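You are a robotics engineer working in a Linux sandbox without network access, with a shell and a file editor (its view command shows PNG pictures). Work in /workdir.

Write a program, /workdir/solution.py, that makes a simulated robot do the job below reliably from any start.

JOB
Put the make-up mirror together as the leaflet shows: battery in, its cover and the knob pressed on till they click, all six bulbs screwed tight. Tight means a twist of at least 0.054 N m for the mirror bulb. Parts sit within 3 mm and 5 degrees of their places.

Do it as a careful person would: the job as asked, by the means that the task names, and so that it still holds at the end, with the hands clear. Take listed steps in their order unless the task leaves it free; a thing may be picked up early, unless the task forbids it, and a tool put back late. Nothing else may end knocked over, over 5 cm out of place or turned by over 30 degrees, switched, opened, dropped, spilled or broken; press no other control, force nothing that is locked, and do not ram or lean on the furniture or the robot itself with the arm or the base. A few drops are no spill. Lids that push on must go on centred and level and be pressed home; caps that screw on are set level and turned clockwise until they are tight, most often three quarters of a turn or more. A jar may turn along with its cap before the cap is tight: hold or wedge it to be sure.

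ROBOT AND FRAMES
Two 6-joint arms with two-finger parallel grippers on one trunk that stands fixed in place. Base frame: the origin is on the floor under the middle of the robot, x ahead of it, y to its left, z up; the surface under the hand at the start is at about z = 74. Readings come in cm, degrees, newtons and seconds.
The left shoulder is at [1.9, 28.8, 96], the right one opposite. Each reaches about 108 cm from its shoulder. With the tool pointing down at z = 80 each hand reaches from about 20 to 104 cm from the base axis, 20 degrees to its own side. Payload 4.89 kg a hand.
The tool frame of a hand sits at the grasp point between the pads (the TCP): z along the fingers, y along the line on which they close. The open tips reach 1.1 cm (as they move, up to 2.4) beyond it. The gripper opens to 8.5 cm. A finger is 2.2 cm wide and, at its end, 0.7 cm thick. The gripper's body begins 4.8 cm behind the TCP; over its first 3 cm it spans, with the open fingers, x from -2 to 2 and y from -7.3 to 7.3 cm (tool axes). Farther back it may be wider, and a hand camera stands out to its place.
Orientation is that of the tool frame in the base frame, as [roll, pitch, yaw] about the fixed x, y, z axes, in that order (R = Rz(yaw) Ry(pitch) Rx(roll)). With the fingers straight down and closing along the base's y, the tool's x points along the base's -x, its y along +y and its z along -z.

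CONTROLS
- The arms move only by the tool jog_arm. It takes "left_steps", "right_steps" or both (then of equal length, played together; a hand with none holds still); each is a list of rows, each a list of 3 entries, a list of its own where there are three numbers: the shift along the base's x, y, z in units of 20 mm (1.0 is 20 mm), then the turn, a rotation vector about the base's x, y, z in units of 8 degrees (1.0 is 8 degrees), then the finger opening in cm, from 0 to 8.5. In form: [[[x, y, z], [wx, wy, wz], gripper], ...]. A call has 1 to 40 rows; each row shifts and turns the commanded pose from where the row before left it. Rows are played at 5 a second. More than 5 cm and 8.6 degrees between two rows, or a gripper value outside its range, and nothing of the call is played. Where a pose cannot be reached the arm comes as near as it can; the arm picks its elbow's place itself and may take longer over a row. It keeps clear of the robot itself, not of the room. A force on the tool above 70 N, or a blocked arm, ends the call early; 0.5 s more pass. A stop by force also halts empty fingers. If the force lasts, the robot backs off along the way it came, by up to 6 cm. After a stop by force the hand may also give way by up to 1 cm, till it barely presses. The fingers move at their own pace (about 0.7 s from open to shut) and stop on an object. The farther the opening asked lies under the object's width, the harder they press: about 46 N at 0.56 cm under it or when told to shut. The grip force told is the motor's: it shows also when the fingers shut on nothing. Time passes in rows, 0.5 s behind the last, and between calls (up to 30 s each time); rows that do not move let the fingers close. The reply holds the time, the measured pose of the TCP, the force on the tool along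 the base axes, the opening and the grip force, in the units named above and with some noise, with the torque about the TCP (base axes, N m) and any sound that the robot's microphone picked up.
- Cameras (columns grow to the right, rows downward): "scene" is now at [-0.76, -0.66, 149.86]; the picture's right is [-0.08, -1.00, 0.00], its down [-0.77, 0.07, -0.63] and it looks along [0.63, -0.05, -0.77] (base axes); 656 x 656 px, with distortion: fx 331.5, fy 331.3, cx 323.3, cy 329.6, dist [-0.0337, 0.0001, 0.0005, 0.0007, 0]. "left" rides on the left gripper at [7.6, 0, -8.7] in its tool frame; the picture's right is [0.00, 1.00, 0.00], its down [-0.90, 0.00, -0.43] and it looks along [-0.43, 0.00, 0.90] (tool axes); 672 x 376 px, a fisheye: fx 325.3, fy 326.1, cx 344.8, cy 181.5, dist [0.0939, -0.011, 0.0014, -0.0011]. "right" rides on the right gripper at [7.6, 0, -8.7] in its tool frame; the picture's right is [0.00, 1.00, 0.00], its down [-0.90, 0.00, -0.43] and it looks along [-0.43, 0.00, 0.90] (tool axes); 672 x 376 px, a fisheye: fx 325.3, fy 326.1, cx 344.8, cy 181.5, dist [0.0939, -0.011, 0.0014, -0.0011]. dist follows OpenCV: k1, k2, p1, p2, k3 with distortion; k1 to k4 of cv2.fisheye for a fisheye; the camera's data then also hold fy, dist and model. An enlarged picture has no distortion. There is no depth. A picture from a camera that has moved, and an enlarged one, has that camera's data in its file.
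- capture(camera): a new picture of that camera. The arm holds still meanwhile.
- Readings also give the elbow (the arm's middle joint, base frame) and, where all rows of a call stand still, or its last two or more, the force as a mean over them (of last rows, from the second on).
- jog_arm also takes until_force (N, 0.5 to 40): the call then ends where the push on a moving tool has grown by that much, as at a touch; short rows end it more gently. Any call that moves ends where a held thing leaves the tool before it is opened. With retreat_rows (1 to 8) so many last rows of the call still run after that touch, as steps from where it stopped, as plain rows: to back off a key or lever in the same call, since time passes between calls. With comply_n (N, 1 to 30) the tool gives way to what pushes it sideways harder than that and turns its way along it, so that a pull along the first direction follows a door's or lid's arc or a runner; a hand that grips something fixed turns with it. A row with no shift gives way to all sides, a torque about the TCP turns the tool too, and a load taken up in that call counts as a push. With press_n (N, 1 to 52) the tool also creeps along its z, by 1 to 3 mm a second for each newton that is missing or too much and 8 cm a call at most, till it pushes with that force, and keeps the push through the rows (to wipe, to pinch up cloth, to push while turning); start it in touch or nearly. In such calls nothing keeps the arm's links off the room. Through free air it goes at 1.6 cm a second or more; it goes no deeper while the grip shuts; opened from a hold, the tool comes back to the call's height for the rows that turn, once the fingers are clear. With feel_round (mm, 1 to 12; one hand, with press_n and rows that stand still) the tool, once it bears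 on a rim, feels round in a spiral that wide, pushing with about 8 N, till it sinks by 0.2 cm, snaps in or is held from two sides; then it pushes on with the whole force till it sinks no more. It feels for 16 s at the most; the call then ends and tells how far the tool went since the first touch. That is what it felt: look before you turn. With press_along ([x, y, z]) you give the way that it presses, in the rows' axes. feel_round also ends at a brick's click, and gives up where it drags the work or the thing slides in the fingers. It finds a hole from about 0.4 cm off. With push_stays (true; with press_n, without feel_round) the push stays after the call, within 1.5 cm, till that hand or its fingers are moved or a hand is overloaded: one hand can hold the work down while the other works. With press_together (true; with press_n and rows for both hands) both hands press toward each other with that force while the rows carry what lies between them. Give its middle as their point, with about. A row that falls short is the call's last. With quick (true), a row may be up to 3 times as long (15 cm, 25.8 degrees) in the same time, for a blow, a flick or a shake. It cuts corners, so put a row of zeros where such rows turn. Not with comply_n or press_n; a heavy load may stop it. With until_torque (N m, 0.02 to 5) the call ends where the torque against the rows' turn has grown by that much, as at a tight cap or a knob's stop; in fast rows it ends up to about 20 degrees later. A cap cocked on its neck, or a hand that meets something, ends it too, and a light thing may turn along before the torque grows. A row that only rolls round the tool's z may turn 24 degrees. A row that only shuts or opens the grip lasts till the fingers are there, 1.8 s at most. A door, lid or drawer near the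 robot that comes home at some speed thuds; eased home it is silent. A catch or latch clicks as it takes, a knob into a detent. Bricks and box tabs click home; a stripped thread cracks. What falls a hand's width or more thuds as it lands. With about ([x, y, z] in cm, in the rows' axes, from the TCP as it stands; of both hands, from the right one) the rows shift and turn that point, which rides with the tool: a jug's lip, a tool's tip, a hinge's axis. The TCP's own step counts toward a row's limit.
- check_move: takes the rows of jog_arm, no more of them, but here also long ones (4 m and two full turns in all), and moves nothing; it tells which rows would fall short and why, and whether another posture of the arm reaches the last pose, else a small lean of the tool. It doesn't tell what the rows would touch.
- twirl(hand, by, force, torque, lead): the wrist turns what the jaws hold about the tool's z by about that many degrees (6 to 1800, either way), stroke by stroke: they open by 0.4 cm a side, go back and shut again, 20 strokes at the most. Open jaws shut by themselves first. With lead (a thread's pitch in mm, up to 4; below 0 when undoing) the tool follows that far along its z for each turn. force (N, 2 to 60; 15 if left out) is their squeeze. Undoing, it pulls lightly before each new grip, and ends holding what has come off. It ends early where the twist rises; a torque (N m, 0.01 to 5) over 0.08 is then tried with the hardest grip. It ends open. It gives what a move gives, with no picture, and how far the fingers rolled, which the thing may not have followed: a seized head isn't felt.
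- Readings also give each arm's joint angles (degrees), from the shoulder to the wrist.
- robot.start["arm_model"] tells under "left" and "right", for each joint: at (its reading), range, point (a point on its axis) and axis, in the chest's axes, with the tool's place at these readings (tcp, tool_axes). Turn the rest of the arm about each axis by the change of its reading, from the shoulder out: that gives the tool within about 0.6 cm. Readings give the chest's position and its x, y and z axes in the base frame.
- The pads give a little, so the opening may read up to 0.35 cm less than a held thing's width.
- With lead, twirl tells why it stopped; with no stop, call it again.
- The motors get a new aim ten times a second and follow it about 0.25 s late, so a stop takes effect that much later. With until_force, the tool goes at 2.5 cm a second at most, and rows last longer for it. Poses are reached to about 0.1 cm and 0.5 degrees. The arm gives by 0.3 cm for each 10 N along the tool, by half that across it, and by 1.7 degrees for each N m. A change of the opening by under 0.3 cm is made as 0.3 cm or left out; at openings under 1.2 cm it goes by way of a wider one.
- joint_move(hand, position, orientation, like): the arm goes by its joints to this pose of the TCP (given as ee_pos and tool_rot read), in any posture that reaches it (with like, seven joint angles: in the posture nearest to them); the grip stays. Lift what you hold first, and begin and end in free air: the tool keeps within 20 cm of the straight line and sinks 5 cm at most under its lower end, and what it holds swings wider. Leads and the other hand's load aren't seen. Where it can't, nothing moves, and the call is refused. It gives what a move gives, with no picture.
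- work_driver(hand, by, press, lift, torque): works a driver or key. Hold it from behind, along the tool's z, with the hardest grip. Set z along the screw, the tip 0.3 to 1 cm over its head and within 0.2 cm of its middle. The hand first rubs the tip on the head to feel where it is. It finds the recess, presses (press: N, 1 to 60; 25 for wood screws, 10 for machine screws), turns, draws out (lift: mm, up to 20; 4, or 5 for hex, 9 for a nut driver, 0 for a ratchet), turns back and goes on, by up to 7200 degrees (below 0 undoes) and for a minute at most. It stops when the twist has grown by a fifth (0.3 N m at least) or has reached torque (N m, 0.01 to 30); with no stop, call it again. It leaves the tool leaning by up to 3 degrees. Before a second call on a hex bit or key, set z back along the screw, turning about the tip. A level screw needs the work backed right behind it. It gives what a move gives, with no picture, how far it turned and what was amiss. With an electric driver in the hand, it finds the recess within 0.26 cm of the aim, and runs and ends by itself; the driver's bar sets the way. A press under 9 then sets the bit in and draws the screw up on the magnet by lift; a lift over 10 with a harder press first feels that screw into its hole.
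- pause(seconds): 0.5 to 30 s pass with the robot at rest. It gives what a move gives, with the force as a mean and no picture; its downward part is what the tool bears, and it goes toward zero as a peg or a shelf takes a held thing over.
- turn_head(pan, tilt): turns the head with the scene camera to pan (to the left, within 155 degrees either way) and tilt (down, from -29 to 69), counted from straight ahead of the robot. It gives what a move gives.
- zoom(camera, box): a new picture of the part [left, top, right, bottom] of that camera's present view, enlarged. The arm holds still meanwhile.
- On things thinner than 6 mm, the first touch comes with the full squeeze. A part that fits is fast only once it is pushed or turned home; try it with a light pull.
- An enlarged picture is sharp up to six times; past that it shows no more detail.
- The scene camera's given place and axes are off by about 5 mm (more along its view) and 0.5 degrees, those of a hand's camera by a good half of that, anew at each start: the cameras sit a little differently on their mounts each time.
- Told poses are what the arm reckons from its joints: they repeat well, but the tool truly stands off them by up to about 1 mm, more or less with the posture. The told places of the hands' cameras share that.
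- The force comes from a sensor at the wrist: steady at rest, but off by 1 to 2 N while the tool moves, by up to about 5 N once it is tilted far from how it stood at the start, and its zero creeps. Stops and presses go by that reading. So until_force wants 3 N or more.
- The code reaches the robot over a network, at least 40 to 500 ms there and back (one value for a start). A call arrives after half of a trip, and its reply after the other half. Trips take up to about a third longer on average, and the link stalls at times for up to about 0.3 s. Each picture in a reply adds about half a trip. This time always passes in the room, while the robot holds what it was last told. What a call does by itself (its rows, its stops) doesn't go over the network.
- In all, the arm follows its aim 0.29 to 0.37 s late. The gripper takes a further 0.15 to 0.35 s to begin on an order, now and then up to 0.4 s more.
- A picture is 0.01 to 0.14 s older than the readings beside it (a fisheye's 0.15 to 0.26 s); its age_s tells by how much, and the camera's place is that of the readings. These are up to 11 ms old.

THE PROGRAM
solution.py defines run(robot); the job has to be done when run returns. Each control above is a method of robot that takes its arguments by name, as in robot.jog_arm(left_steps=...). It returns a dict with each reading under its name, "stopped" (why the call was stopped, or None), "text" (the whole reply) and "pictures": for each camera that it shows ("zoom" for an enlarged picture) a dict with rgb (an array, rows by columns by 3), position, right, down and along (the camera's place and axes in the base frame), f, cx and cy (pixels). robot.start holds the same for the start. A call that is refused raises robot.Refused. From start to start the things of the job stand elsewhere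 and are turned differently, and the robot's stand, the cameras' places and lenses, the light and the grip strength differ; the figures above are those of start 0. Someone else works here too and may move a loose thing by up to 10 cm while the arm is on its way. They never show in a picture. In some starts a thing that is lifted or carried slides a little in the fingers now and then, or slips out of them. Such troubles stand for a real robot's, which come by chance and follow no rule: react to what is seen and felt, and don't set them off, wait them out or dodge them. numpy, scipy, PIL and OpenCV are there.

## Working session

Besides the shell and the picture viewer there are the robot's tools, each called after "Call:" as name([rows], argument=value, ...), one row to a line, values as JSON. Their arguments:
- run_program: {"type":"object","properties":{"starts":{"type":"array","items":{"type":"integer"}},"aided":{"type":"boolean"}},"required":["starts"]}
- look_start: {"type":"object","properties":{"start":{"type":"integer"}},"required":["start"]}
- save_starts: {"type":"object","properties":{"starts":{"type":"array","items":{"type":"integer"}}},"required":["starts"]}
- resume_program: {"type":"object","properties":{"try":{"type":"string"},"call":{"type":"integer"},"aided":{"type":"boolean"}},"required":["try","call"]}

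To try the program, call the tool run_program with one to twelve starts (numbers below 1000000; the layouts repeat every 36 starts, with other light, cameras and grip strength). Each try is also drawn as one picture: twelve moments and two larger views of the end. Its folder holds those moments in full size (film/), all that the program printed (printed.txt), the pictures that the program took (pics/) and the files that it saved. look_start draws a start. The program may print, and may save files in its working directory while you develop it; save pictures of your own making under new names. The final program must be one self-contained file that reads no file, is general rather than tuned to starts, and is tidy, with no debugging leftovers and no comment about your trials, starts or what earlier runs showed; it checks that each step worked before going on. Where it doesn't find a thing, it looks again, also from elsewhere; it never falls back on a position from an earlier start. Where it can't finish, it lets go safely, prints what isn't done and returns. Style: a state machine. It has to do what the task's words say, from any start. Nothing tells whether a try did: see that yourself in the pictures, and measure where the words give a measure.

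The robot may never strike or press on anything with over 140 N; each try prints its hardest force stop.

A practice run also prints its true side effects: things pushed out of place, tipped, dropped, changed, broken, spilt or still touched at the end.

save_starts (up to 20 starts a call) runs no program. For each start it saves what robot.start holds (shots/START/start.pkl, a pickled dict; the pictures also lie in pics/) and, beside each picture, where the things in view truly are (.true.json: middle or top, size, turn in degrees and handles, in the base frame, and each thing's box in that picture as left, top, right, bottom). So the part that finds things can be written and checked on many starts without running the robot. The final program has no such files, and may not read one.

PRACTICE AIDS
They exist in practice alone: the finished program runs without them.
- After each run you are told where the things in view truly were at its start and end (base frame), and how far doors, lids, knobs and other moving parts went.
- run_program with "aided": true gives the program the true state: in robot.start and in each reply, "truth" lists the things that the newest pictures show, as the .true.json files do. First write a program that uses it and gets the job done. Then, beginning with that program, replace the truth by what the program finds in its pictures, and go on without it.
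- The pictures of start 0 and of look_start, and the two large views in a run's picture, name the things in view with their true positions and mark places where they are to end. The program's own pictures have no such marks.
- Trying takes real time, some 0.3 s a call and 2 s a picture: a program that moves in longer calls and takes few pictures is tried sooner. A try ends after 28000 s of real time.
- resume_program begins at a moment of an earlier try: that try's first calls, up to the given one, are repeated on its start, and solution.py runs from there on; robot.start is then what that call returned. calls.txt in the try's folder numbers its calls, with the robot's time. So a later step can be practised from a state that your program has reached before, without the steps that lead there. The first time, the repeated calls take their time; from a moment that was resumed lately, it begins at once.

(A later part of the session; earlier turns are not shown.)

```bash
cd /workdir; cat dev/src/b_kit.py; cat dev/src/da_find.py
```

```text
# ---------------------------------------------------------------- the kit
# Board: origin on its top under the foot, x to the right, y to the back.
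# Foot: origin in the middle of its top face.  Frame: origin in the middle of its body, z out of the glass.
# Bulb: origin in the middle of the globe, z away from the thread.  Other parts: origin in their middle.

TABLE_Z, BOARD_Z = 74.0, 74.8
FOOT_SIZE, FOOT_HEIGHT = np.array([20.0, 13.5]), 1.6
BOARD_MIDDLE, BOARD_SIZE = np.array([-1.0, -4.0]), np.array([72.0, 32.0])
RINGS = [(x, y) for y in (6.5, -2.0) for x in (15.5, 23.0, 30.5)]
RING_HEIGHT = 1.4
SOCKETS = [(x, y) for y in (-7.8, 0.0, 7.8) for x in (-7.6, 7.6)]
SOCKET_MOUTH = 2.1
GLOBE = 3.4     # across
BULB_CROWN, BULB_COLLAR, BULB_TIP = 2.05, 2.45, 3.65     # how far each is from the middle of the globe
SIZE = {'battery': (6.2, 3.2, 2.0), 'cover': (7.75, 4.7, 2.5), 'knob': (2.6, 2.6, 1.7)}
RESTING_HEIGHT = {'battery': 1.0, 'cover': 1.25, 'knob': 0.85, 'bulb': 1.7, 'frame': 0.9, 'foot': FOOT_HEIGHT}
FOOT_ON_BOARD = shift(0, 0, FOOT_HEIGHT)
FRAME_IN_CRADLE = shift(-24.5, -1.0, 3.3)
FRAME_ON_CRADLE = shift(-19.2, -3.5, 4.1)       # nearer to the foot, lying on the cradle's posts
SEAT = {'battery': shift(-4, -3, 1.2), 'cover': shift(-4, -3, 1.25), 'knob': shift(6, -3, 1.15),
        'frame': shift(0, 3.5, 18.5) @ turn(X, 90)}
LEAFLET_FACE = shift(0, -9.3, 0) @ turn(X, 60)
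STEM_WIDTH = 4.0
LEANS = (0, 7, 14, 21)  # how far off its axis a standing bulb may be taken
LOOK_BACK = 5.5         # how far behind a grasp the hand stops to look

BLOCKS = {
    'board': [block((*BOARD_MIDDLE, -5), (*BOARD_SIZE, 10)), block((0, 0, -10.8), (400, 400, 20)),
              block((0, 70, 60), (400, 44, 200)), block((-90, 40, 60), (50, 140, 200)),
              block((-24.5, -1, 1.6), (23, 22, 3.2))]
    + [block((-24.5 + x, -13.1, 1.6), (1.6, 1.2, 3.2)) for x in (-5.3, 5.3)]
    + [block((x, y, 0), (2.5, 2.5, 2 * RING_HEIGHT + 0.3), 0.9) for x, y in RINGS],
    'foot': [block((0, 0, -0.8), (*FOOT_SIZE, FOOT_HEIGHT), 0.6), block((0, 3.5, 1.8), (5.3, 3.0, 3.6)),
             block((-4, -3, 0.4), (7, 3.9, 0.8)), block((6, -3, 0.5), (0.6, 0.6, 1.0))],
    'frame': [block((0, 0, 0), (20, 23, 1.8), 0.3), block((0, -15, 0), (STEM_WIDTH, 7, 1.8))]
    + [block((x, y, 1.3), (2.4, 2.4, 1.6), 0.8) for x, y in SOCKETS],
    'leaflet': placed(LEAFLET_FACE, [block((0, 14.85, -1.4), (42.8, 30.2, 3.2)), block((0, 10, -4), (42.8, 20, 8))])
    + [block((0, 6, 10), (42.8, 8, 20)), block((0, 7, 13.2), (42.8, 3.4, 26.5))],
    'battery': [block((0, 0, 0), SIZE['battery'], 0.2)],
    'cover': [block((0, 0, 0), SIZE['cover'], 0.2)],
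    'knob': [block((0, 0, 0), SIZE['knob'], 0.7)],
    'bulb': [block((0, 0, 0), (3.4, 3.4, 4.2), 1.7), block((0, 0, -2.0), (1.9, 1.9, 1.9), 0.95),
             block((0, 0, -3.0), (1.3, 1.3, 1.3), 0.65)],
}
# Ways of turning a part that leave it the same.
SAME = {'battery': [turn(Z, a) for a in (0, 180)], 'cover': [turn(Z, a) for a in (0, 180)],
        'knob': [turn(Z, a) for a in range(0, 360, 20)], 'bulb': [turn(Z, a) for a in range(0, 360, 15)],
        'frame': [np.eye(4)], 'foot': [np.eye(4)]}


@dataclass(eq=False)
class Thing:
    kind: str
    pose: np.ndarray
    place: object = None    # None while loose, else 'seat', ('ring', index) or ('socket', index)
    fast: bool = False      # clicked home or screwed tight
    lost: bool = False      # no longer where its pose says


@dataclass
class Grasp:
    tool: np.ndarray        # the tool's pose in the part's frame
    width: float
    dislike: float
    look: np.ndarray = None     # the tool's pose for a last look at the part

    def __post_init__(self):
        if self.look is None:
            self.look = self.tool @ shift(0, 0, -LOOK_BACK)


def pinch(point, down, across, tilt, width, beyond, dislike):
    """Pads closing along `across` on `point`, the tips `beyond` it, the fingers tilted off `down`."""
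    tool = pose_of(point, down, np.cross(across, down)) @ turn(Y, tilt)
    return Grasp(tool @ shift(0, 0, beyond - tip_reach(width)), width, dislike)


def flat_grasps(kind, tips_above_bottom, sides):
    """Grasps from above that leave the part's lower rim free."""
    grasps = []
    for (across, width, dislike), tilt, higher in product(sides, (0, -12, 12, -25, 25), (0, 0.35)):
        lowest = tips_above_bottom + higher - SIZE[kind][2] / 2
        point = (0, 0, lowest + 1.1 * abs(np.sin(np.radians(tilt))))
        grasps.append(pinch(point, -Z, across, tilt, width, 0, dislike + abs(tilt) / 30 + 2 * higher))
    return grasps


def lying_bulb_grasps(bulb):
    """Grasps of the globe from above; those slanting toward the thread can stand the bulb up."""
    side = unit(np.cross(bulb[2, :3], Z))
    grasps = []
    for slant, lean, beyond in product((40, 32, 48, 56, 64, 90, 115), (0, -15, 15, -30, 30), (1.0, 0.65)):
        across = turn(Z, lean)[:3, :3] @ side
        dislike = abs(slant - 42) / 40 + abs(lean) / 30 + (1 - beyond)
        grasps.append(pinch((0, 0, 0), -Z, across, -slant, GLOBE, beyond, dislike))
        if slant > 50:
            grasps.append(pinch((0, 0, 0), -Z, -across, slant, GLOBE, beyond, dislike + 2))
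    return grasps


def awkward_bulb_grasps(bulb):
    """Grasps that only serve to get a lying bulb out of a tight spot: askew on the globe, or end to end."""
    up = bulb[2, :3]
    side, grasps = unit(np.cross(up, Z)), []
    for way, tilt, lean, beyond in product((1, -1), (0, -20, 20, -40, 40), (0, -12, 12, -24, 24), (0.8, 0.45)):
        dislike = 4 + abs(tilt) / 40 + abs(lean) / 30 + 3 * (1 - beyond)
        for skew in (0, -20, 20, -38, 38):
            across = turn(up, skew)[:3, :3] @ (turn(Z, lean)[:3, :3] @ side)
            down = unit(-up + across * (up @ across))
            grasps.append(pinch((0, 0, 0), down, way * across, tilt, GLOBE, beyond, dislike + abs(skew) / 20))
        if lean == 0:
            grasps.append(pinch((0, 0, (BULB_CROWN - BULB_TIP) / 2), unit(-up * (1, 1, 0)), way * Z, tilt,
                                BULB_CROWN + BULB_TIP, beyond + 0.2, dislike + 2))
    return grasps


def stem_grasps(tilts, depths):
    """Grasps of the frame; it is held best with the stem in the middle of the pads."""
    grasps = []
    for tilt, beyond in product(tilts, depths):
        point = (0, -13.05 - abs(tilt) / 60, 0)
        grasp = pinch(point, -Z, X, -tilt, STEM_WIDTH, beyond, abs(tilt - 15) / 20 + 2 * (2.05 - beyond))
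        grasp.look = pinch(point, -Z, X, max(8, -tilt), STEM_WIDTH, beyond, 0).look
        grasps.append(grasp)
    return grasps


def makeshift_grasps(thing):
    """Grasps that only serve to bring a thing to where it can be taken properly."""
    if thing.kind == 'frame':
        return stem_grasps((10, 0, -10, -20, -30), (2.05, 1.3, 0.35))
    return awkward_bulb_grasps(thing.pose) if thing.kind == 'bulb' and thing.place is None else []


def grasps_for(kind, pose):
    if kind == 'battery':
        return flat_grasps(kind, 1.05, [(Y, 3.2, 0), (-Y, 3.2, 0), (X, 6.2, 1), (-X, 6.2, 1)])
    if kind == 'cover':
        return flat_grasps(kind, 1.05, [(Y, 4.7, 0), (-Y, 4.7, 0)])
    if kind == 'knob':
        return flat_grasps(kind, 0.45, [(T[:3, 0], 2.6, 0) for T in SAME[kind]])
    if kind == 'frame':
        return stem_grasps((15, 20, 25, 10, 5), (2.05,)) + stem_grasps((5, 2.5, 0), (0.35,))
    if kind == 'foot':
        return [pinch((0, 3.5, 2.6), -Z, way * across, tilt, width, 1.9, abs(tilt) / 30 + dislike)
                for (across, width, dislike), way, tilt in product([(Y, 3.0, 0), (X, 5.3, 1)], (1, -1), (0, -15, 15))]
    if pose[2, 2] > 0.9:
        return [pinch((0, 0, 0), -Z, T[:3, 1], -lean, GLOBE, 2.0, lean / 5) for lean in LEANS for T in SAME[kind]]
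    return lying_bulb_grasps(pose)


AXIAL_GRASP = pinch((0, 0, 0), -Z, Y, 0, GLOBE, 2.0, 0).tool


# ---------------------------------------------------------------- finding things

COUNT = {'cover': 1, 'battery': 1, 'bulb': 6, 'knob': 1}
GOOD_FIT = 0.45
TOP_EDGES = {'foot': [rectangle((0, 0, 0), FOOT_SIZE, 2.25)],
             'frame': [rectangle((0, 0, 0.9), (20, 23), 1.2), rectangle((0, 0, 0.9), (11.2, 20.4))]}
KIT_OUTLINE = [Marking(rectangle((*BOARD_MIDDLE, 0), BOARD_SIZE - 1.0))] + [
    Marking(moved(pose, edge)) for kind, pose in (('foot', FOOT_ON_BOARD), ('frame', FRAME_IN_CRADLE))
    for edge in TOP_EDGES[kind]]


def find_level(views, shape, poses, tries=5, spacing=6.5):
    """The best fit of a flat shape near any of many poses, and its quality."""
    ends = np.vstack([piece.ends for piece in shape])
    cuts = (np.linalg.norm(ends[:, 1] - ends[:, 0], axis=1) / spacing).astype(int)
    points = np.array([a + (b - a) * (k + 0.5) / n for (a, b), n in zip(ends, cuts) for k in range(n)])
    tangents = np.repeat(unit(ends[:, 1] - ends[:, 0]), cuts, 0)
    scores = []
    for part in np.array_split(poses, len(poses) // 2000 + 1):
        total, seen = 0, 0
        for view in views:
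            pixels = view.project(moved(part, points))
            normals = unit(view.project(moved(part, points + 0.1 * tangents)) - pixels)[..., ::-1] * (1, -1)
            total = total + along_edges(view, pixels, normals, 6).sum(1)
            seen = seen + view.holds(pixels).sum(1)
        scores.append(total / (seen + 0.4 * len(points)))
    scores, fits = np.concatenate(scores), []
    for _ in range(tries):
        guess = poses[scores.argmax()]
        fits.append(fit(views, shape, guess, (2, 2, 0, 0, 0, 3)))
        scores[np.abs(step_between(guess, poses)).max(1) < 8] = -1
    return best_of(fits)


def find_board(views):
    spots = motion([(x, y, BOARD_Z, 0, 0, 0) for x in np.arange(30, 105, 2.5) for y in np.arange(-70, 80, 2.5)])
    return find_level(views, KIT_OUTLINE, np.concatenate([spots @ turn(Z, yaw) for yaw in range(-180, 1, 5)]))


def find_leaflet(views, board):
    card = [Marking(moved(LEAFLET_FACE, rectangle((0, 14.85, 0), (42.3, 29.7))))]
    spots = motion([(x, y, TABLE_Z - BOARD_Z, 0, 0, yaw)
                    for x in range(-24, 20, 2) for y in np.arange(21, 32, 1.5) for yaw in range(-9, 10, 3)])
    return find_level(views, card, board @ spots, 3)


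def find_moved(view, scene, thing):
    """The foot or the lying frame, anywhere near where it was, and the quality of the fit."""
    heights = [BOARD_Z + RESTING_HEIGHT[thing.kind]] + [BOARD_Z + FRAME_IN_CRADLE[2, 3]] * (thing.kind == 'frame')
    outline, guesses = [Marking(edge) for edge in TOP_EDGES[thing.kind]], []
    for height in heights:
        spots = motion([(thing.pose[0, 3] + x, thing.pose[1, 3] + y, height, 0, 0, 0)
                        for x, y in product(np.arange(-15, 15.1, 1.0), repeat=2)])
        level, _ = find_level([view], outline, np.concatenate([spots @ turn(Z, a) for a in range(0, 180, 5)]), 4, 2.2)
        guesses += [level, level @ turn(Z, 180)]
    return fit_large(view, thing.kind, guesses, scene.blockers(thing))


def fit_large(view, kind, guesses, blockers):
    """Fits the foot or the lying frame; height and tilt stay as guessed unless the picture speaks against that."""
    kept, free = (best_of(fit([view], SHAPE[kind], guess, doubt, blockers) for guess in guesses)
                  for doubt in ((0.5, 0.5, 0, 0, 0, 1.5), (0.6, 0.6, 0.6, 3, 3, 2)))
    return free if free[1] > kept[1] + 0.04 else kept


def likeness(view, kind, points):
    """How much the picture looks like a part of this kind at each point: by its tint, or by being round."""
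    centres = view.project(points)[:, None]
    colours = np.log(cv2.GaussianBlur(view.rgb, (0, 0), 1.0) + 6)
    if kind in ('battery', 'cover'):
        red, green, blue = sample(colours, centres)[:, 0].T
        pink = red - 1.55 * green + 0.55 * blue
        pink -= np.median(pink)
        if kind == 'battery':
            return np.clip(pink / -0.35, 0, 1)
        return np.clip(pink / 0.15, 0, 1) * (green > np.median(green) - 0.4) * (pink < 0.5)
    sight = unit(points - view.eye)
    across = unit(np.cross(sight, X))
    spokes = circle((0, 0, 0), 1, 20)[:, :2] @ np.stack([across, np.cross(sight, across)], 1)
    radius = 1.8 if kind == 'bulb' else 1.4
    rim = view.project(points[:, None] + radius * spokes)
    inside = np.concatenate([centres, view.project(points[:, None] + 0.5 * radius * spokes[:, ::3])], 1)
    patchy = np.ptp(sample(colours, inside)[..., 1], axis=1)
    return along_edges(view, rim, unit(rim - centres), 2.0).mean(1) * np.clip(1.4 - 0.8 * patchy, 0.4, 1)


def likely_spots(view, scene, kind, foot_too):
    """Points where the view may show a part of this kind that is not known yet, the likeliest first."""
    board = scene.one('board')
    xs, ys = np.arange(-55, 60, 0.4), np.arange(-24.5, 42, 0.4)
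    spots = np.stack([*np.meshgrid(xs, ys), np.zeros((len(ys), len(xs)))], -1).reshape(-1, 3)
    points = moved(board.pose, spots)
    ground = scene.ground_under(points)
    points[:, 2] = ground + RESTING_HEIGHT[kind]
    clear = (view.eye[2] - points[:, 2] > 0.66 * np.linalg.norm(view.eye - points, axis=1)) & (
        block_gaps(points, scene.blocks(*scene.supports(kind))) > 0.4) & ((ground <= BOARD_Z) | foot_too)
    sunk = (ground > BOARD_Z) * (kind in SEAT) * RESTING_HEIGHT[kind]       # in its seat only its top shows
    clear[clear] = view.sees((points + sunk[:, None] * Z)[clear], scene.blockers(board))
    if kind == 'knob':
        clear &= np.linalg.norm(spots[:, None, :2] - RINGS, axis=2).min(1) > 1.8
    score = np.zeros(len(spots))
    if clear.any():
        score[clear] = np.concatenate([likeness(view, kind, part) for part in np.array_split(points[clear], 2)])
    score = cv2.GaussianBlur(score.reshape(len(ys), -1), (0, 0), 3 if kind in ('battery', 'cover') else 0.5).ravel()
    while score.max() > 0.33:
        best = points[score.argmax()]
        score[np.linalg.norm(points - best, axis=1) < 2.6] = 0
        if block_gaps(best, scene.blocks(*scene.supports(kind))) > 0.4:
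            yield best


def likely_poses(view, kind, point):
    """The three ways of lying near the point that suit the picture best."""
    if kind == 'bulb':
        ways = [turn(Z, yaw) @ turn(X, tilt) for yaw in range(0, 360, 15) for tilt in (70, 90)]
    else:
        ways = [turn(Z, yaw) for yaw in range(0, 1 if kind == 'knob' else 180, 12)]
    nudges = motion([(x, y, 0, 0, 0, 0) for x, y in product(np.linspace(-0.9, 0.9, 9), repeat=2)])
    ranked = []
    for guess in shift(*point) @ np.array(ways):
        line = Outline(view, SHAPE[kind], guess, (), 80)
        score = line.agreement(nudges @ guess, 0.15) / (len(line.points) + 10)
        ranked.append((score.max(), nudges[score.argmax()] @ guess))
    return [guess for _, guess in sorted(ranked, key=lambda found: -found[0])[:3]]


def recognise(view, scene, kind, point):
    """The part of this kind that the view shows near the point, or None."""
    blockers = scene.blockers()
    for index in range(len(RINGS)) if kind == 'bulb' else ():
        standing = scene.ring_pose(index)
        if np.linalg.norm(np.cross(standing[:3, 3] - point, unit(point - view.eye))) < 1.0:
            pose, quality = fit([view], SHAPE[kind], standing, (0.15, 0.15, 0.05, 1, 1, 0), blockers)
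            if quality > 0.55 and distance(pose, standing) < 0.45:
                return Thing(kind, standing, ('ring', index))
    pose, quality = fit_loose(view, scene, kind, likely_poses(view, kind, point), blockers)
    note('recognise', kind, round(quality, 2), pose, view=view, items=[(kind, pose)])  # DEV
    needed = GOOD_FIT + 0.15 * (scene.ground_under(pose[:3, 3]) > BOARD_Z)      # the foot has edges of its own
    good = quality > needed and scene.has_room(kind, pose, -0.9, *scene.supports(kind))
    return Thing(kind, pose) if good else None


def fit_loose(view, scene, kind, guesses, blockers):
    """The best fit of a loose part from any of the guesses, and its quality."""
    if kind != 'bulb':
        return best_of(fit_flat(view, scene, kind, guess, blockers) for guess in guesses)

    def fit_bulb(guess):
        pose, quality = fit([view], SHAPE[kind], guess, (0.3, 0.3, 0.3, 8, 8, 8), blockers)
        neck_seen = view.sees(moved(pose, [(0, 0, -2.3), (0, 0, -3.5)]), [*blockers, (pose, SHAPE[kind][:1])])
        return pose, quality - 0.1 * (abs(pose[2, 2]) > 0.6) - 0.08 * (not neck_seen.any())

    pose, quality = best_of(fit_bulb(guess) for guess in guesses)
    # The globe alone makes a fair fit, whichever way the thread points.
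    headings = range(0, 360, 24) if 0.3 < quality < 0.64 else ()
    return best_of([(pose, quality)] + [fit_bulb(shift(*pose[:3, 3]) @ turn(Z, a) @ turn(X, 83)) for a in headings])


def fit_flat(view, scene, kind, guess, blockers):
    """Fits battery, cover or knob; one that seems to lie level on the ground is taken to do so exactly."""
    tilt, spin = (10, 0) if kind == 'knob' else (5, 5)
    pose, quality = fit([view], SHAPE[kind], guess, (0.3, 0.3, 0.3, tilt, tilt, spin), blockers)

    def levelled(T):
        height = scene.ground_under(T[:3, 3]) + RESTING_HEIGHT[kind]
        sight = T[:3, 3] - view.eye
        level = shift(*(view.eye + sight * (height - view.eye[2]) / sight[2])) @ turn(Z, yaw_of(T))
        return fit([view], SHAPE[kind], level, (0.15, 0.15, 0, 0, 0, spin / 2), blockers)

    level, level_quality = best_of(levelled(T) for T in (guess, pose))
    return (level, level_quality) if level_quality > quality - 0.04 else (pose, quality)
```

```bash
cd /workdir; cat dev/src/c_plan.py
```

```text
# ---------------------------------------------------------------- choosing arm, grasp and posture

JAW_PLAY = 1.1          # how much wider than a part the jaws open
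LIFT = 2.5
SLACK = 0.2             # how much of the planned room may be lost to what the close look shows
FRAME_DROPS = (0.3, 0.9, 1.5)   # heights over its seat at which the frame may be let go
STROKE_STEP = 15.0
TWIRL_ROOM = 120.0      # the least turn that the wrist needs to twirl
FRAME_SWAYS = motion([(0, 0, 0.6, 2, 1, 0), (0, 0, 0.6, -2, -1, 0), (0, 0, -0.6, 0, 0, 0)])
FOOT_SHIFTS = [(0, 4.2), (2, 3.7), (-2, 3.7), (3.5, 2.3), (4.2, 0), (-4.2, 0), (0, -4.2), (0, 2), (0, 0)]
FOOT_ASIDE = [(3, -3), (0, -4.2), (4.2, 0), (-3, -3)]     # away from a bulb that lies behind it
FOOT_TURNS = (0, 10, -10, 24, -24, 40, -40, 55, -55)
UNSEEN_TABLE = block((90, 0, 52), (140, 300, 100))


@dataclass
class Goal:
    """Where a part is to be let go, in the frame of the thing that takes it, and how far above that it hovers."""
    base: Thing
    offset: np.ndarray
    place: object = None
    hover: float = 2.0
    dislike: float = 0.0

    @property
    def pose(self):
        return self.base.pose @ self.offset


@dataclass
class Transfer:
    hand: str
    park: np.ndarray    # joint angles of the other arm
    grasp: Grasp
    sign: float         # the way that the wrist is bent
    goal: Goal
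    cost: float


@dataclass
class Stroke:
    hand: str
    park: np.ndarray
    sign: float
    start: float        # the bulb's clockwise angle in its socket when the turn begins
    length: float


def opening_for(width):
    return min(width + JAW_PLAY, 8.5)


def pick_stations(source, grasps):
    return source @ np.array([[grasp.tool, grasp.tool @ shift(0, 0, -2.5), grasp.look] for grasp in grasps])


def put_stations(goals, tools):
    """Where the hand lets go, hovers and backs off to, for goals and the tool's poses in the part's frame."""
    tools = np.array([goal.pose for goal in goals]) @ tools
    raised = tools.copy()
    raised[:, 2, 3] += [goal.hover for goal in goals]
    return np.stack([tools, raised, tools @ shift(0, 0, -3.5)], 1)


def in_socket(frame, index, depth=BULB_TIP - BULB_COLLAR):
    """Pose of a bulb whose tip is that deep in a socket; by default right home."""
    return frame @ shift(*SOCKETS[index], SOCKET_MOUTH + BULB_TIP - depth)


def strain(room, sign, q):
    """How little a posture is liked: for lack of room, a flipped wrist or a stretched elbow."""
    cost = 3 * np.clip(0.4 - room, 0, 0.4) + 0.3 * (sign < 0) + np.clip(40 - np.nan_to_num(q[:, 2]), 0, 40) / 30
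    return np.where(room >= 0, cost, np.inf)


def effort(q, other_q):
    return np.nan_to_num(np.abs(q - other_q)) @ np.array([3, 3, 3, 2, 2, 1.5]) / 1000


def postures(space, stations, slack=0.0):
    """Cost, wrist sign and first joint angles for each sequence of tool poses."""
    room, q = space.rate(stations, 1.0, slack)
    sign = np.ones(len(room))
    rest = np.flatnonzero(room < 0)
    if len(rest):
        room[rest], q[rest] = space.rate(stations[rest], -1.0, slack)
        sign[rest] = -1
    return strain(room, sign, q[:, 0]), sign, q[:, 0]


class Scene:
    """What is known of the things on the table, and what the arms can do among them."""

    def __init__(self):
        self.things = []
        self.snags = []     # points at which the fingers met something on their way to a part

    def every(self, kind):
        return [thing for thing in self.things if thing.kind == kind]

    def one(self, kind):
        return next(iter(self.every(kind)), None)

    def at(self, place):
        return next((thing for thing in self.things if thing.place == place), None)

    def lying_bulbs(self):
        return [bulb for bulb in self.every('bulb') if bulb.place is None]

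    def riders(self, thing):
        """The parts that are mounted on a thing and go where it goes."""
        bulbs = [bulb for bulb in self.every('bulb') if bulb.place and bulb.place[0] == 'socket']
        seated = [part for part in self.things if part.place == 'seat']
        return {'frame': bulbs, 'foot': seated + bulbs}.get(thing.kind, [])

    def update(self, thing, pose):
        for rider in self.riders(thing):
            rider.pose = pose @ inverse(thing.pose) @ rider.pose
        thing.pose, thing.lost = pose, False

    def blocks(self, *without):
        without = [*without, *(rider for thing in without if thing for rider in self.riders(thing))]
        return [b for thing in self.things if thing not in without for b in placed(thing.pose, BLOCKS[thing.kind])]

    def blockers(self, *without):
        return [(thing.pose, SHAPE[thing.kind]) for thing in self.things if thing not in without]

    def clutter(self):
        """A block over the table in which something may lie that is not known."""
        board = self.one('board')
        return placed(board.pose, [block((0, 0, 0), (130, 70, 12.4))]) if board else [UNSEEN_TABLE]

    def ground_under(self, points):
        """Height of the foot, the board or the table under points."""
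        on_foot, on_board = (moved(inverse(self.one(kind).pose), points)[..., :2] for kind in ('foot', 'board'))
        return np.select([(np.abs(on_foot) < FOOT_SIZE / 2).all(-1),
                          (np.abs(on_board - BOARD_MIDDLE) < BOARD_SIZE / 2).all(-1)],
                         [BOARD_Z + FOOT_HEIGHT, BOARD_Z], TABLE_Z)

    def supports(self, kind):
        """The things into or onto which a loose part of this kind may have sunk."""
        return [self.one('board')] + [self.one('foot')] * (kind in SEAT)

    def has_room(self, kind, pose, gap, *without):
        balls = balls_of(placed(pose, BLOCKS[kind]))
        return (block_gaps(balls[:, :3], self.blocks(*without)) - balls[:, 3]).min() > gap

    # -- goals

    def ring_pose(self, index):
        return self.one('board').pose @ shift(*RINGS[index], RING_HEIGHT + BULB_COLLAR)

    def free_rings(self, bulb):
        return [i for i in range(len(RINGS)) if self.has_room('bulb', self.ring_pose(i), 0.2, self.one('board'), bulb)]

    def ring_goals(self, rings):
        return [Goal(self.one('board'), shift(*RINGS[i], RING_HEIGHT + BULB_COLLAR) @ T, ('ring', i), 2.2)
                for i in rings for T in SAME['bulb']]

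    def standing_goals(self, bulb):
        return self.ring_goals(self.free_rings(bulb))

    def seat_goals(self, kind):
        foot = self.one('foot')
        if kind == 'frame':
            return [Goal(foot, shift(0, 0, drop) @ SEAT[kind], 'seat', 4.9 - drop, drop) for drop in FRAME_DROPS]
        return [Goal(foot, SEAT[kind] @ T, 'seat', 2.4) for T in SAME[kind]]

    def resting_goals(self, thing):
        """Free level places on the board and the table, the nearest first, with the part turned in several ways."""
        board = self.one('board')
        if thing.kind == 'frame':
            return [Goal(board, FRAME_IN_CRADLE, hover=3.0), Goal(board, FRAME_ON_CRADLE, dislike=0.2)]
        if thing.kind == 'foot':
            return [Goal(board, FOOT_ON_BOARD)]
        lying = np.eye(4)
        if thing.kind == 'bulb':        # it lies level, or tilted with its thread on the ground
            tilt = angle_between(thing.pose[:3, 2], Z)
            lying = shift(0, 0, 0.12) @ turn(X, tilt) if 60 < tilt < 80 else turn(X, 90)
            lying = lying @ turn(Z, 90 - np.degrees(np.arctan2(thing.pose[2, 1], thing.pose[2, 0])))
        spots = [(x, y, 0) for x in range(-10, 31, 8) for y in (-16, -13)]
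        spots += [(x, y, TABLE_Z - BOARD_Z) for x in (42, 48) for y in range(-12, 19, 7)]
        offsets = [shift(x, y, z + RESTING_HEIGHT[thing.kind]) @ turn(Z, angle) @ lying
                   for (x, y, z), angle in product(spots, range(0, 360, 45))]
        goals = [Goal(board, offset) for offset in offsets
                 if self.has_room(thing.kind, shift(0, 0, 1) @ board.pose @ offset, 0.5, thing)]
        return sorted(goals, key=lambda goal: distance(goal.pose, thing.pose))

    # -- plans

    def transfer(self, thing, goals, hands=HANDS, parks=PARKS[:1], source=None, grasps=None):
        """The best way for one hand to take a thing to one of the goals, or None."""
        source = thing.pose if source is None else source
        grasps = (grasps or grasps_for(thing.kind, source)) if goals else []
        blocks, best = self.blocks(thing), None
        wary = 0.15 * sum(np.linalg.norm(snag - source[:3, 3]) < 2.5 for snag in self.snags)
        for park, hand, width in product(parks, hands, sorted({grasp.width for grasp in grasps})):
            if best and park is not best.park:
                break
            group = [grasp for grasp in grasps if grasp.width == width]
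            space = Space(hand, blocks, park, opening_for(width))
            cost, sign, q = postures(space, pick_stations(source, group), -wary)
            cost += [grasp.dislike for grasp in group]
            order = [i for i in np.argsort(cost) if np.isfinite(cost[i])]
            for first in range(0, len(order), 6):
                if best and best.cost < cost[order[first]] + 0.3:
                    break
                index, ends = map(list, zip(*product(order[first:first + 6], goals)))
                total, _, put_q = postures(space, put_stations(ends, np.array([group[i].tool for i in index])))
                total += cost[index] + [goal.dislike for goal in ends] + effort(put_q, q[index])
                k = int(np.argmin(total))
                if np.isfinite(total[k]) and (best is None or total[k] < best.cost):
                    best = Transfer(hand, park, group[index[k]], sign[index[k]], ends[k], total[k])
        return best

    def relay(self, thing, goals):
        """A transfer to a resting place from which the thing can be taken to one of the goals, or None."""
        places = [goal for goal in self.resting_goals(thing) if distance(goal.pose, thing.pose) > 1]
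        choices = [grasps for grasps in (grasps_for(thing.kind, thing.pose), makeshift_grasps(thing))
                   if grasps and self.transfer(thing, [Goal(thing, np.eye(4), hover=LIFT)], grasps=grasps)]
        for grasps, first in product(choices, range(0, len(places), 16)):
            batch = places[first:first + 16]
            while step := self.transfer(thing, batch, grasps=grasps):
                if self.transfer(thing, goals, source=step.goal.pose):
                    return step
                batch = [goal for goal in batch if goal is not step.goal]
        return None

    def stroke(self, frame, index, hand, park, tool, held=None, slack=0.0):
        """The longest clockwise turn that a hand can give a bulb at a socket of the frame so placed.

        `tool` is the tool's pose in the bulb's frame.
        """
        bulbs = [b for i in range(len(SOCKETS)) if i != index for b in placed(in_socket(frame, i), BLOCKS['bulb'])]
        blocks = self.blocks(self.one('frame'), held) + placed(frame, BLOCKS['frame']) + bulbs
        space = Space(hand, blocks, park, opening_for(GLOBE))
        angles = np.arange(0, 720, STROKE_STEP)
        rolled = motion([(0, 0, 0, 0, 0, -angle) for angle in angles]) @ tool
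        stations = np.stack([in_socket(frame, index, depth) @ rolled for depth in (-1.5, 1.2)], 1)
        best = Stroke(hand, park, 1.0, 0.0, 0.0)
        for sign in (1.0, -1.0):
            room, q = space.rate(stations, sign, slack)
            joined = (room[1:] >= 0) & (room[:-1] >= 0) & (np.abs(np.diff(q[:, 0], axis=0)).max(1) < 2 * STROKE_STEP)
            run = max(np.split(angles, np.flatnonzero(~joined) + 1), key=len)
            if run[-1] - run[0] > best.length:
                best = Stroke(hand, park, sign, run[0], run[-1] - run[0])
        return best

    def screwing(self, frame, index, hands=HANDS):
        """The hand and posture with the most room to twirl a bulb in that socket, or None."""
        for park in PARKS:
            best = max((self.stroke(frame, index, hand, park, AXIAL_GRASP) for hand in hands), key=lambda s: s.length)
            if best.length >= TWIRL_ROOM:
                return best
        return None

    def can_move(self, thing, goals):
        return bool(self.transfer(thing, goals, parks=PARKS) or self.relay(thing, goals))

    def suits_the_arms(self, sways):
        """Whether the frame can be stood in the foot, and all its sockets got at however it sways."""
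        standing = self.one('foot').pose @ SEAT['frame']
        return (all(self.screwing(standing @ sway, index) for sway in sways for index in range(len(SOCKETS)))
                and self.can_move(self.one('frame'), self.seat_goals('frame')))

    def frees_a_bulb(self):
        return any(self.can_move(bulb, self.standing_goals(bulb)) for bulb in self.lying_bulbs())

    def foot_place(self, turns, shifts, wanted):
        """The first of these places for the foot that gives a scene as wanted, or None."""
        board, foot = self.one('board'), self.one('foot')
        for angle, (x, y) in product(turns, shifts):
            goal, trial = Goal(board, FOOT_ON_BOARD @ shift(x, y, 0) @ turn(Z, angle)), deepcopy(self)
            trial.update(trial.one('foot'), goal.pose)
            if (np.abs(step_between(foot.pose, goal.pose)).max() > 1
                    and self.has_room('foot', shift(0, 0, 0.8) @ goal.pose, 0.2, foot)
                    and wanted(trial) and self.transfer(foot, [goal], parks=PARKS)):
                return goal
        return None

    def better_foot_place(self):
        """The nearest place for the foot that suits the arms; None if its own does, or none does."""
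        for sways in (FRAME_SWAYS, [np.eye(4)]):
            if self.suits_the_arms(sways):
                break
            if goal := self.foot_place(FOOT_TURNS, FOOT_SHIFTS, lambda trial: trial.suits_the_arms(sways)):
                return goal
        return None
```

```bash
cd /workdir; cat dev/lib.py; cat dev/note.py; cat dev/src/e_arms.py
```

```text
import sys,time,pickle,glob,os; sys.path.insert(0,'/workdir/dev')
for f in sorted(glob.glob('/workdir/dev/src/*.py'))+['/workdir/dev/truthscene.py','/workdir/dev/note.py']: exec(compile(open(f).read(),f,'exec'))
from sh import tile,small
np.set_printoptions(precision=2,suppress=True,linewidth=200)
RUNS=sorted(glob.glob('/workdir/runs/009_*')+glob.glob('/workdir/runs/010_*'),key=lambda r:int(r.split('start')[1]))
def load(r):
    D=pickle.load(open(r+'/data.pkl','rb')); return D['log'],scene_from_truth(D['truth'])
def mk(p,err=np.eye(4)): return View(p,p['hand'],p['tool'],p['opening'],err)
def draw(view,items,k=2,blockers=(),crop=None,label=''):
    a=cv2.resize(view.picture['rgb'][:,:,::-1],None,fx=k,fy=k,interpolation=cv2.INTER_CUBIC); allp=[]
    a=(255*(a/255.)**.8).astype(np.uint8)
    for shape,pose in items:
        o=Outline(view,shape,pose,blockers,500); allp.append(o.pixels)
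        for u in o.pixels: cv2.circle(a,tuple(int(round(v)) for v in (u+.5)*k-.5),1 if k>2 else 0,(0,0,255),-1)
    if crop:
        P=np.vstack(allp)*k
        if len(P):
            c=(P.min(0)+P.max(0))/2; x,y=np.clip(c-crop/2,0,np.maximum(np.array(a.shape[1::-1])-crop,0)).astype(int); a=a[y:y+crop,x:x+crop].copy()
        else: a=a[:crop,:crop].copy()
    cv2.putText(a,label,(4,16),0,.5,(0,255,255),1)
    return a

def loadlog(r):
    L=pickle.load(open(glob.glob('/workdir/runs/%s*/log.pkl'%r)[0] if '/' not in r else r,'rb'))
    for p in L: p['rgb']=cv2.imdecode(p['rgb'],1)
    return L
def mkv(p): return View(p,p['hand'],p['tool'],p['opening'],p['mount'])
def scene_of(p):
    sc=Scene(); sc.things=[Thing(*t) for t in p['things']]; return sc
def state(r,n=None):
    S=pickle.load(open(glob.glob('/workdir/runs/%s/states.pkl'%r)[0],'rb')); d=pickle.loads(S[max(S) if n is None else n])
    sc=Scene(); sc.things=[Thing(**t) for t in d['things']]; return sc,d
def parts(sp,q):
    T,links=forward(sp.hand,q); arm=link_balls(links); balls=np.concatenate([arm,moved(T,sp.tool[:,:3])],1)
    radii=np.r_[BALL_RADII,sp.tool[:,3]]; link=np.r_[LINK_OF_BALL,np.full(len(sp.tool),8)]
    own=lambda a,b: ball_gap(balls[:,a],radii[a],balls[:,b],radii[b])
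    free=link>=2; room=block_gaps(balls[:,free],sp.blocks)-np.r_[BALL_RADII+BALL_MARGINS,sp.tool[:,3]][free]
    rob=block_gaps(balls[:,free],ROBOT_BLOCKS)-np.r_[BALL_RADII+BALL_MARGINS,sp.tool[:,3]][free]
    return dict(room=room.min(1),link=link[free][room.argmin(1)],robot=rob.min(1),own52=own(link>=5,link<=2)-3.3,own834=own(link==8,(link==3)|(link==4))-2,other=ball_gap(balls,radii,sp.other,sp.other_radii)-3.5)
import pickle, time
class _Note:
    def __init__(s): s.log=[]; s.truth=[]; s.worker=None; s.n=0
    def start(s,robot): s.truth=list(robot.start.get('truth') or []); s.f=open('notes.txt','w')
    def fmt(s,v):
        if isinstance(v,np.ndarray):
            if v.shape==(4,4): return '%s@%.0f'%(s.fmt(v[:3,3]),yaw_of(v))
            return '['+' '.join('%.2f'%x for x in v.ravel())+']'
        if isinstance(v,(float,np.floating)): return '%.2f'%v
        return str(v)
    def __call__(s,*a,view=None,items=()):
        if not hasattr(s,'f'): return
        now=s.worker.arms.now if s.worker else {}
        txt=' '.join(s.fmt(v) for v in a)
        names={'battery':'mirror battery','cover':'battery cover','knob':'dimmer knob','bulb':'mirror bulb','frame':'mirror frame','foot':'mirror foot','leaflet':'mirror leaflet'}
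        off={'bulb':(0,0,-.87),'frame':(0,-3.5,.6),'foot':(0,0,1.0),'leaflet':(0,0,13.3)}
        for k,T in items:
            c=[t for t in (getattr(s,'last',None) or []) if t['name']==names.get(k)]
            if c:
                p=moved(T,off.get(k,(0,0,0))); t=min(c,key=lambda t:np.linalg.norm(p-t['centre']))
                txt+=' |%s err %s tilt %d/%d'%(k[:3],s.fmt(p-t['centre']),t['tilt'],angle_between(T[:3,2],Z))
        if view is not None:
            s.log.append(dict(view.picture,hand=view.hand,tool=view.tool,opening=s.worker.arms.opening(view.hand),mount=s.worker.arms.mount_error[view.hand],items=list(items),tag=txt,things=[(t.kind,t.pose,t.place) for t in s.worker.scene.things]))
            s.log[-1]['rgb']=cv2.imencode('.jpg',view.picture['rgb'],[1,97])[1]
            txt+=' #%d'%(len(s.log)-1)
        s.f.write('%d c%d %s\n'%(now.get('clock',0),s.n,txt)); s.f.flush()
    def lines(s,reply,robot):
        for l in reply['text'].splitlines():
            if not l.startswith(('clock','left_','right_','chest','head','heard','left joints','right joints','fingers rolled')) and 'since the first' not in l and '.png' not in l and 'push' not in l[:60] and 'twist' not in l: s('TEXT',l[:200])
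        if 'left_joint angles' in reply: s.q={h:np.delete(np.array(reply[h+'_joint angles']),2) for h in HANDS}
    def save(s):
        w=s.worker; th=w.scene.things
        s.states=getattr(s,'states',{})
        s.states[s.n]=pickle.dumps(dict(things=[dict(t.__dict__) for t in th],mount=w.arms.mount_error,jaws=w.arms.jaws,q=getattr(s,'q',None),hand=w.hand,held=th.index(w.held) if w.held in th else None,hold=w.hold,width=w.width,lens={h:dict(l,rgb=np.zeros((376,672,0))) for h,l in w.arms.lens.items() if h in HANDS}))
    def restore(s,w):
        if RESUME is None: return False
        import base64
        s.n=RESUME[0]; d=pickle.loads(base64.b64decode(RESUME[1])); w.scene.things=[Thing(**{k:v for k,v in t.items() if k!='failures'}) for t in d['things']]; w.calibrated=list(HANDS); w.arms.mount_error=d['mount']; w.arms.jaws=d['jaws']; w.hand=d['hand']
        w.held=None if d['held'] is None else w.scene.things[d['held']]; w.hold=d['hold']; w.width=d['width']; w.arms.lens=d['lens']; return True
    def end(s):
        pickle.dump(getattr(s,'states',{}),open('states.pkl','wb'))
        pickle.dump(s.log,open('log.pkl','wb')); s('end cpu %.0f'%time.process_time())
note=_Note()
RESUME=None


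# ---------------------------------------------------------------- driving the robot

FELL_SHORT = 'a pose was out of reach'


class Setback(Exception):
    """A step did not go as planned; the job looks again and goes on from what it finds."""


class Arms:
    """Moves, grips and pictures, with the robot's latest readings."""

    def __init__(self, robot):
        self.robot, self.now = robot, robot.start
        self.jaws = {hand: min(float(self.now[hand + '_opening']), 8.5) for hand in HANDS}
        self.mount_error = {hand: np.eye(4) for hand in HANDS}
        self.lens = robot.start['pictures']
        self.sounds = []

    def call(self, control, **arguments):
        note.save()  # DEV
        try:
            reply = getattr(self.robot, control)(**arguments)
        except self.robot.Refused as refusal:
            raise Setback(f'{control} was refused: {refusal}') from refusal
        note.n += 1; note.last = reply.get('truth') or getattr(note, 'last', None)  # DEV
        note.lines(reply, self.robot)  # DEV
        if 'left_ee_pos' in reply:
            self.now = reply
        self.sounds += [line for line in reply['text'].splitlines() if line.startswith('heard')]
        return reply

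    def tool(self, hand):
        T = shift(*self.now[hand + '_ee_pos'])
        T[:3, :3] = Rotation.from_euler('xyz', self.now[hand + '_tool_rot'], degrees=True).as_matrix()
        return T

    def joints(self, hand):
        return np.delete(np.array(self.now[hand + '_joint angles'], float), 2)

    def opening(self, hand):
        return float(self.now[hand + '_opening'])

    def squeeze(self, hand):
        return float(self.now[hand + '_gripper_force'])

    def force(self, hand):  # DEV
        return np.array(self.now[hand + '_ft_force'], float)  # DEV

    def steady_force(self, hand):
        """The force on the tool as a mean over a moment's rest."""
        self.play(hand, [], 3)
        return np.array(self.now[hand + '_mean force'], float)

    def clicked(self):
        """Whether something snapped home since the sounds were last cleared, and did not come off again."""
        heard = ' '.join(self.sounds)
        return max(heard.rfind('snap'), heard.rfind('click')) > heard.rfind('pop')

    def play(self, hand, steps, rest=0, **options):
        """Plays steps (shift in cm, turn in degrees) and some still rows; tells why it stopped, if it did."""
        steps = np.vstack([np.reshape(steps, (-1, 6)), np.zeros((rest, 6))])
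        rows = [[(step[:3] / 2).tolist(), (step[3:] / 8).tolist(), self.jaws[hand]] for step in steps]
        for first in range(0, len(rows), 40):
            reply = self.call('jog_arm', **{hand + '_steps': rows[first:first + 40]}, **options)
            leant, short = 'leant on' in reply['text'], 'out of reach' in reply['text']
            if reply['stopped'] or leant or short:
                note('stopped', reply['stopped']) if 'until_force' not in options or not reply['stopped'] else 0  # DEV
                return reply['stopped'] or ('the arm leant on something' if leant else FELL_SHORT)
        return None

    def line(self, hand, target, pace=2.0, rest=0, **options):
        """Goes straight to a pose, `pace` cm a row."""
        step = step_between(self.tool(hand), target)
        rows = int(max(np.linalg.norm(step[:3]) / pace, np.linalg.norm(step[3:]) / 7.0)) + 1
        return self.play(hand, [step / rows] * rows, rest, **options)

    def settle(self, hand, target, tolerance=0.05):
        """Goes to a pose in free air and takes out what error remains."""
        for _ in range(4):
            step = step_between(self.tool(hand), target)
            if np.linalg.norm(step[:3]) < tolerance and np.linalg.norm(step[3:]) < 0.6:
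                return
            if np.linalg.norm(step[:3]) < 0.3 and np.linalg.norm(step[3:]) < 1.5:
                stopped = self.play(hand, step * [0.8, 0.8, 0.8, 0.5, 0.5, 0.5], 1)
            else:
                stopped = self.line(hand, target, 1.2, 1)
            if stopped:
                raise Setback(f'the {hand} hand was stopped: {stopped}')
        if distance(self.tool(hand), target) > tolerance + 0.3:
            raise Setback(f'the {hand} hand did not get to its place')

    def follow(self, hand, route, pace=1.0):
        """Follows straight lines between joint angles; tells whether the arm could keep to them."""
        dense = np.vstack([np.linspace(a, b, int(np.abs(b - a).max() * 3) + 2) for a, b in zip(route, route[1:])])
        poses = forward(hand, dense)[0]
        steps = step_between(poses[:-1], poses[1:])
        way = np.r_[0, np.cumsum(np.maximum(np.linalg.norm(steps[:, :3], axis=1) / 4.0,
                                            np.linalg.norm(steps[:, 3:], axis=1) / 7.5) / pace)]
        # The first and the last rows are shorter, to start and stop softly.
        rows = int(way[-1]) + 4
        length = np.minimum(np.minimum(np.arange(rows) + 1, rows - np.arange(rows)) / 4, 1)
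        marks = np.searchsorted(way, np.cumsum(length) / length.sum() * way[-1] - 1e-9)
        poses = poses[np.minimum(marks, len(poses) - 1)]
        stopped = self.play(hand, step_between(np.concatenate([[self.tool(hand)], poses[:-1]]), poses), 1)
        if stopped not in (None, FELL_SHORT):
            raise Setback(f'the {hand} hand was stopped on its way: {stopped}')
        return stopped is None

    def grip(self, hand, opening):
        self.jaws[hand] = float(opening)
        self.play(hand, [], 4)

    def picture(self, hand):
        return View(self.call('capture', camera=hand)['pictures'][hand], hand, self.tool(hand),
                    self.opening(hand), self.mount_error[hand])

    def enlarged(self, hand, point, radius):
        """An enlarged picture of what lies within `radius` of a point."""
        lens = self.lens[hand]
        local = moved(inverse(self.tool(hand) @ self.mount_error[hand] @ CAMERA), point)
        size = np.array(lens['rgb'].shape[1::-1])
        half = np.clip(lens['f'] * radius / np.linalg.norm(local), 50, size[1] / 2)
        middle = np.clip(through_lens(lens, local), half, size - half)
        box = np.r_[middle - half, middle + half].astype(int).tolist()
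        return View(self.call('zoom', camera=hand, box=box)['pictures']['zoom'], hand, self.tool(hand),
                    self.opening(hand), self.mount_error[hand])
```

```bash
cd /workdir; ls runs | wc -l; for f in runs/0[12]*/notes.txt; do grep -n -B3 "TEXT.*left the tool" $f | cut -c1-150 | sed "s|^|$(basename $(dirname $f)) |"; done | head -150
```

```text
93
027_start91 210-622 c280 gripped frame 3.99 37.80 [-0.30 2.10 2.70]
027_start91 211-624 c282 TEXT taken
027_start91 212-624 c282 held frame 0.76 0.78 [-0.04 -0.01 -0.02 0.01 0.05 0.05] [-0.01 -0.05 -0.09 -0.00 0.17 -0.02] |fra err [-0.07 -0.12 -0.12] tilt 0/0 |fra e
027_start91 213:624 c283 TEXT stopped in row 7 (left hand): the held thing left the tool; the commanded pose is now the measured one
028_start72 208-684 c276 lowered 2.03 [0.20 -0.10 2.50] [] |cov err [0.10 -0.10 0.08] tilt 180/0
028_start72 209-702 c277 felt 2.02 [0.10 -0.08 2.02 0.03 -0.17 -0.22] [2.30 1.90 7.60] [] |cov err [0.01 -0.08 0.07] tilt 180/0
028_start72 210-704 c279 SETBACK press_cover the cover could not be brought into its place
028_start72 211:704 c280 TEXT stopped in row 10 (left hand): the held thing left the tool; the commanded pose is now the measured one
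028_start73 44-93 c42 TEXT 3.11 times; it has an f, cx and cy of its own
028_start73 45-93 c42 again battery 0.85 [0.20 -0.03 0.00 0.00 0.00 0.03] |bat err [0.03 0.14 0.00] tilt 0/0 #15
028_start73 46-101 c45 gripped battery 3.20 43.50 [-0.10 -0.10 0.30]
028_start73 47:101 c46 TEXT stopped in row 7 (left hand): the held thing left the tool; the commanded pose is now the measured one
028_start73 --
028_start73 106-242 c114 again cover 0.48 [0.10 -0.22 0.49 -6.15 -2.69 0.47] |cov err [0.05 -0.06 -0.07] tilt 38/3 #37
028_start73 107-250 c117 gripped cover 0.00 26.40 [-6.40 3.10 45.70]
028_start73 108-250 c117 SETBACK press_cover the cover is no longer held
028_start73 109:250 c118 TEXT stopped in row 2 (left hand): the held thing left the tool; the commanded pose is now the measured one
028_start73 --
028_start73 283-839 c366 gripped frame 4.00 44.20 [0.30 0.90 -0.10]
028_start73 284-841 c368 TEXT taken
028_start73 285-841 c368 held frame 0.78 0.75 [-0.03 0.13 0.02 -0.05 -0.05 0.17] [-0.06 0.08 0.10 -0.03 -0.21 0.13] |fra err [0.02 0.12 -0.09] tilt 0/0 |fra err [
028_start73 286:841 c369 TEXT stopped in row 5 (left hand): the held thing left the tool; the commanded pose is now the measured one
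028_start76 38-79 c37 TEXT 2.96 times; it has an f, cx and cy of its own
028_start76 39-79 c37 again battery 0.87 [0.11 0.05 0.00 0.00 0.00 -0.47] |bat err [0.09 0.07 0.00] tilt 0/0 #12
028_start76 40-86 c40 gripped battery 3.20 49.10 [-0.40 0.00 1.30]
028_start76 41:86 c41 TEXT stopped in row 7 (left hand): the held thing left the tool; the commanded pose is now the measured one
028_start80 65-142 c72 TEXT 2.98 times; it has an f, cx and cy of its own
028_start80 66-142 c72 again cover 0.82 [0.13 -0.04 0.00 0.00 0.00 0.10] |cov err [-0.06 -0.03 0.05] tilt 0/0 #19
028_start80 67-149 c75 gripped cover 4.68 49.30 [0.20 0.00 0.00]
028_start80 68:151 c77 TEXT stopped in row 7 (left hand): the held thing left the tool; the commanded pose is now the measured one
```

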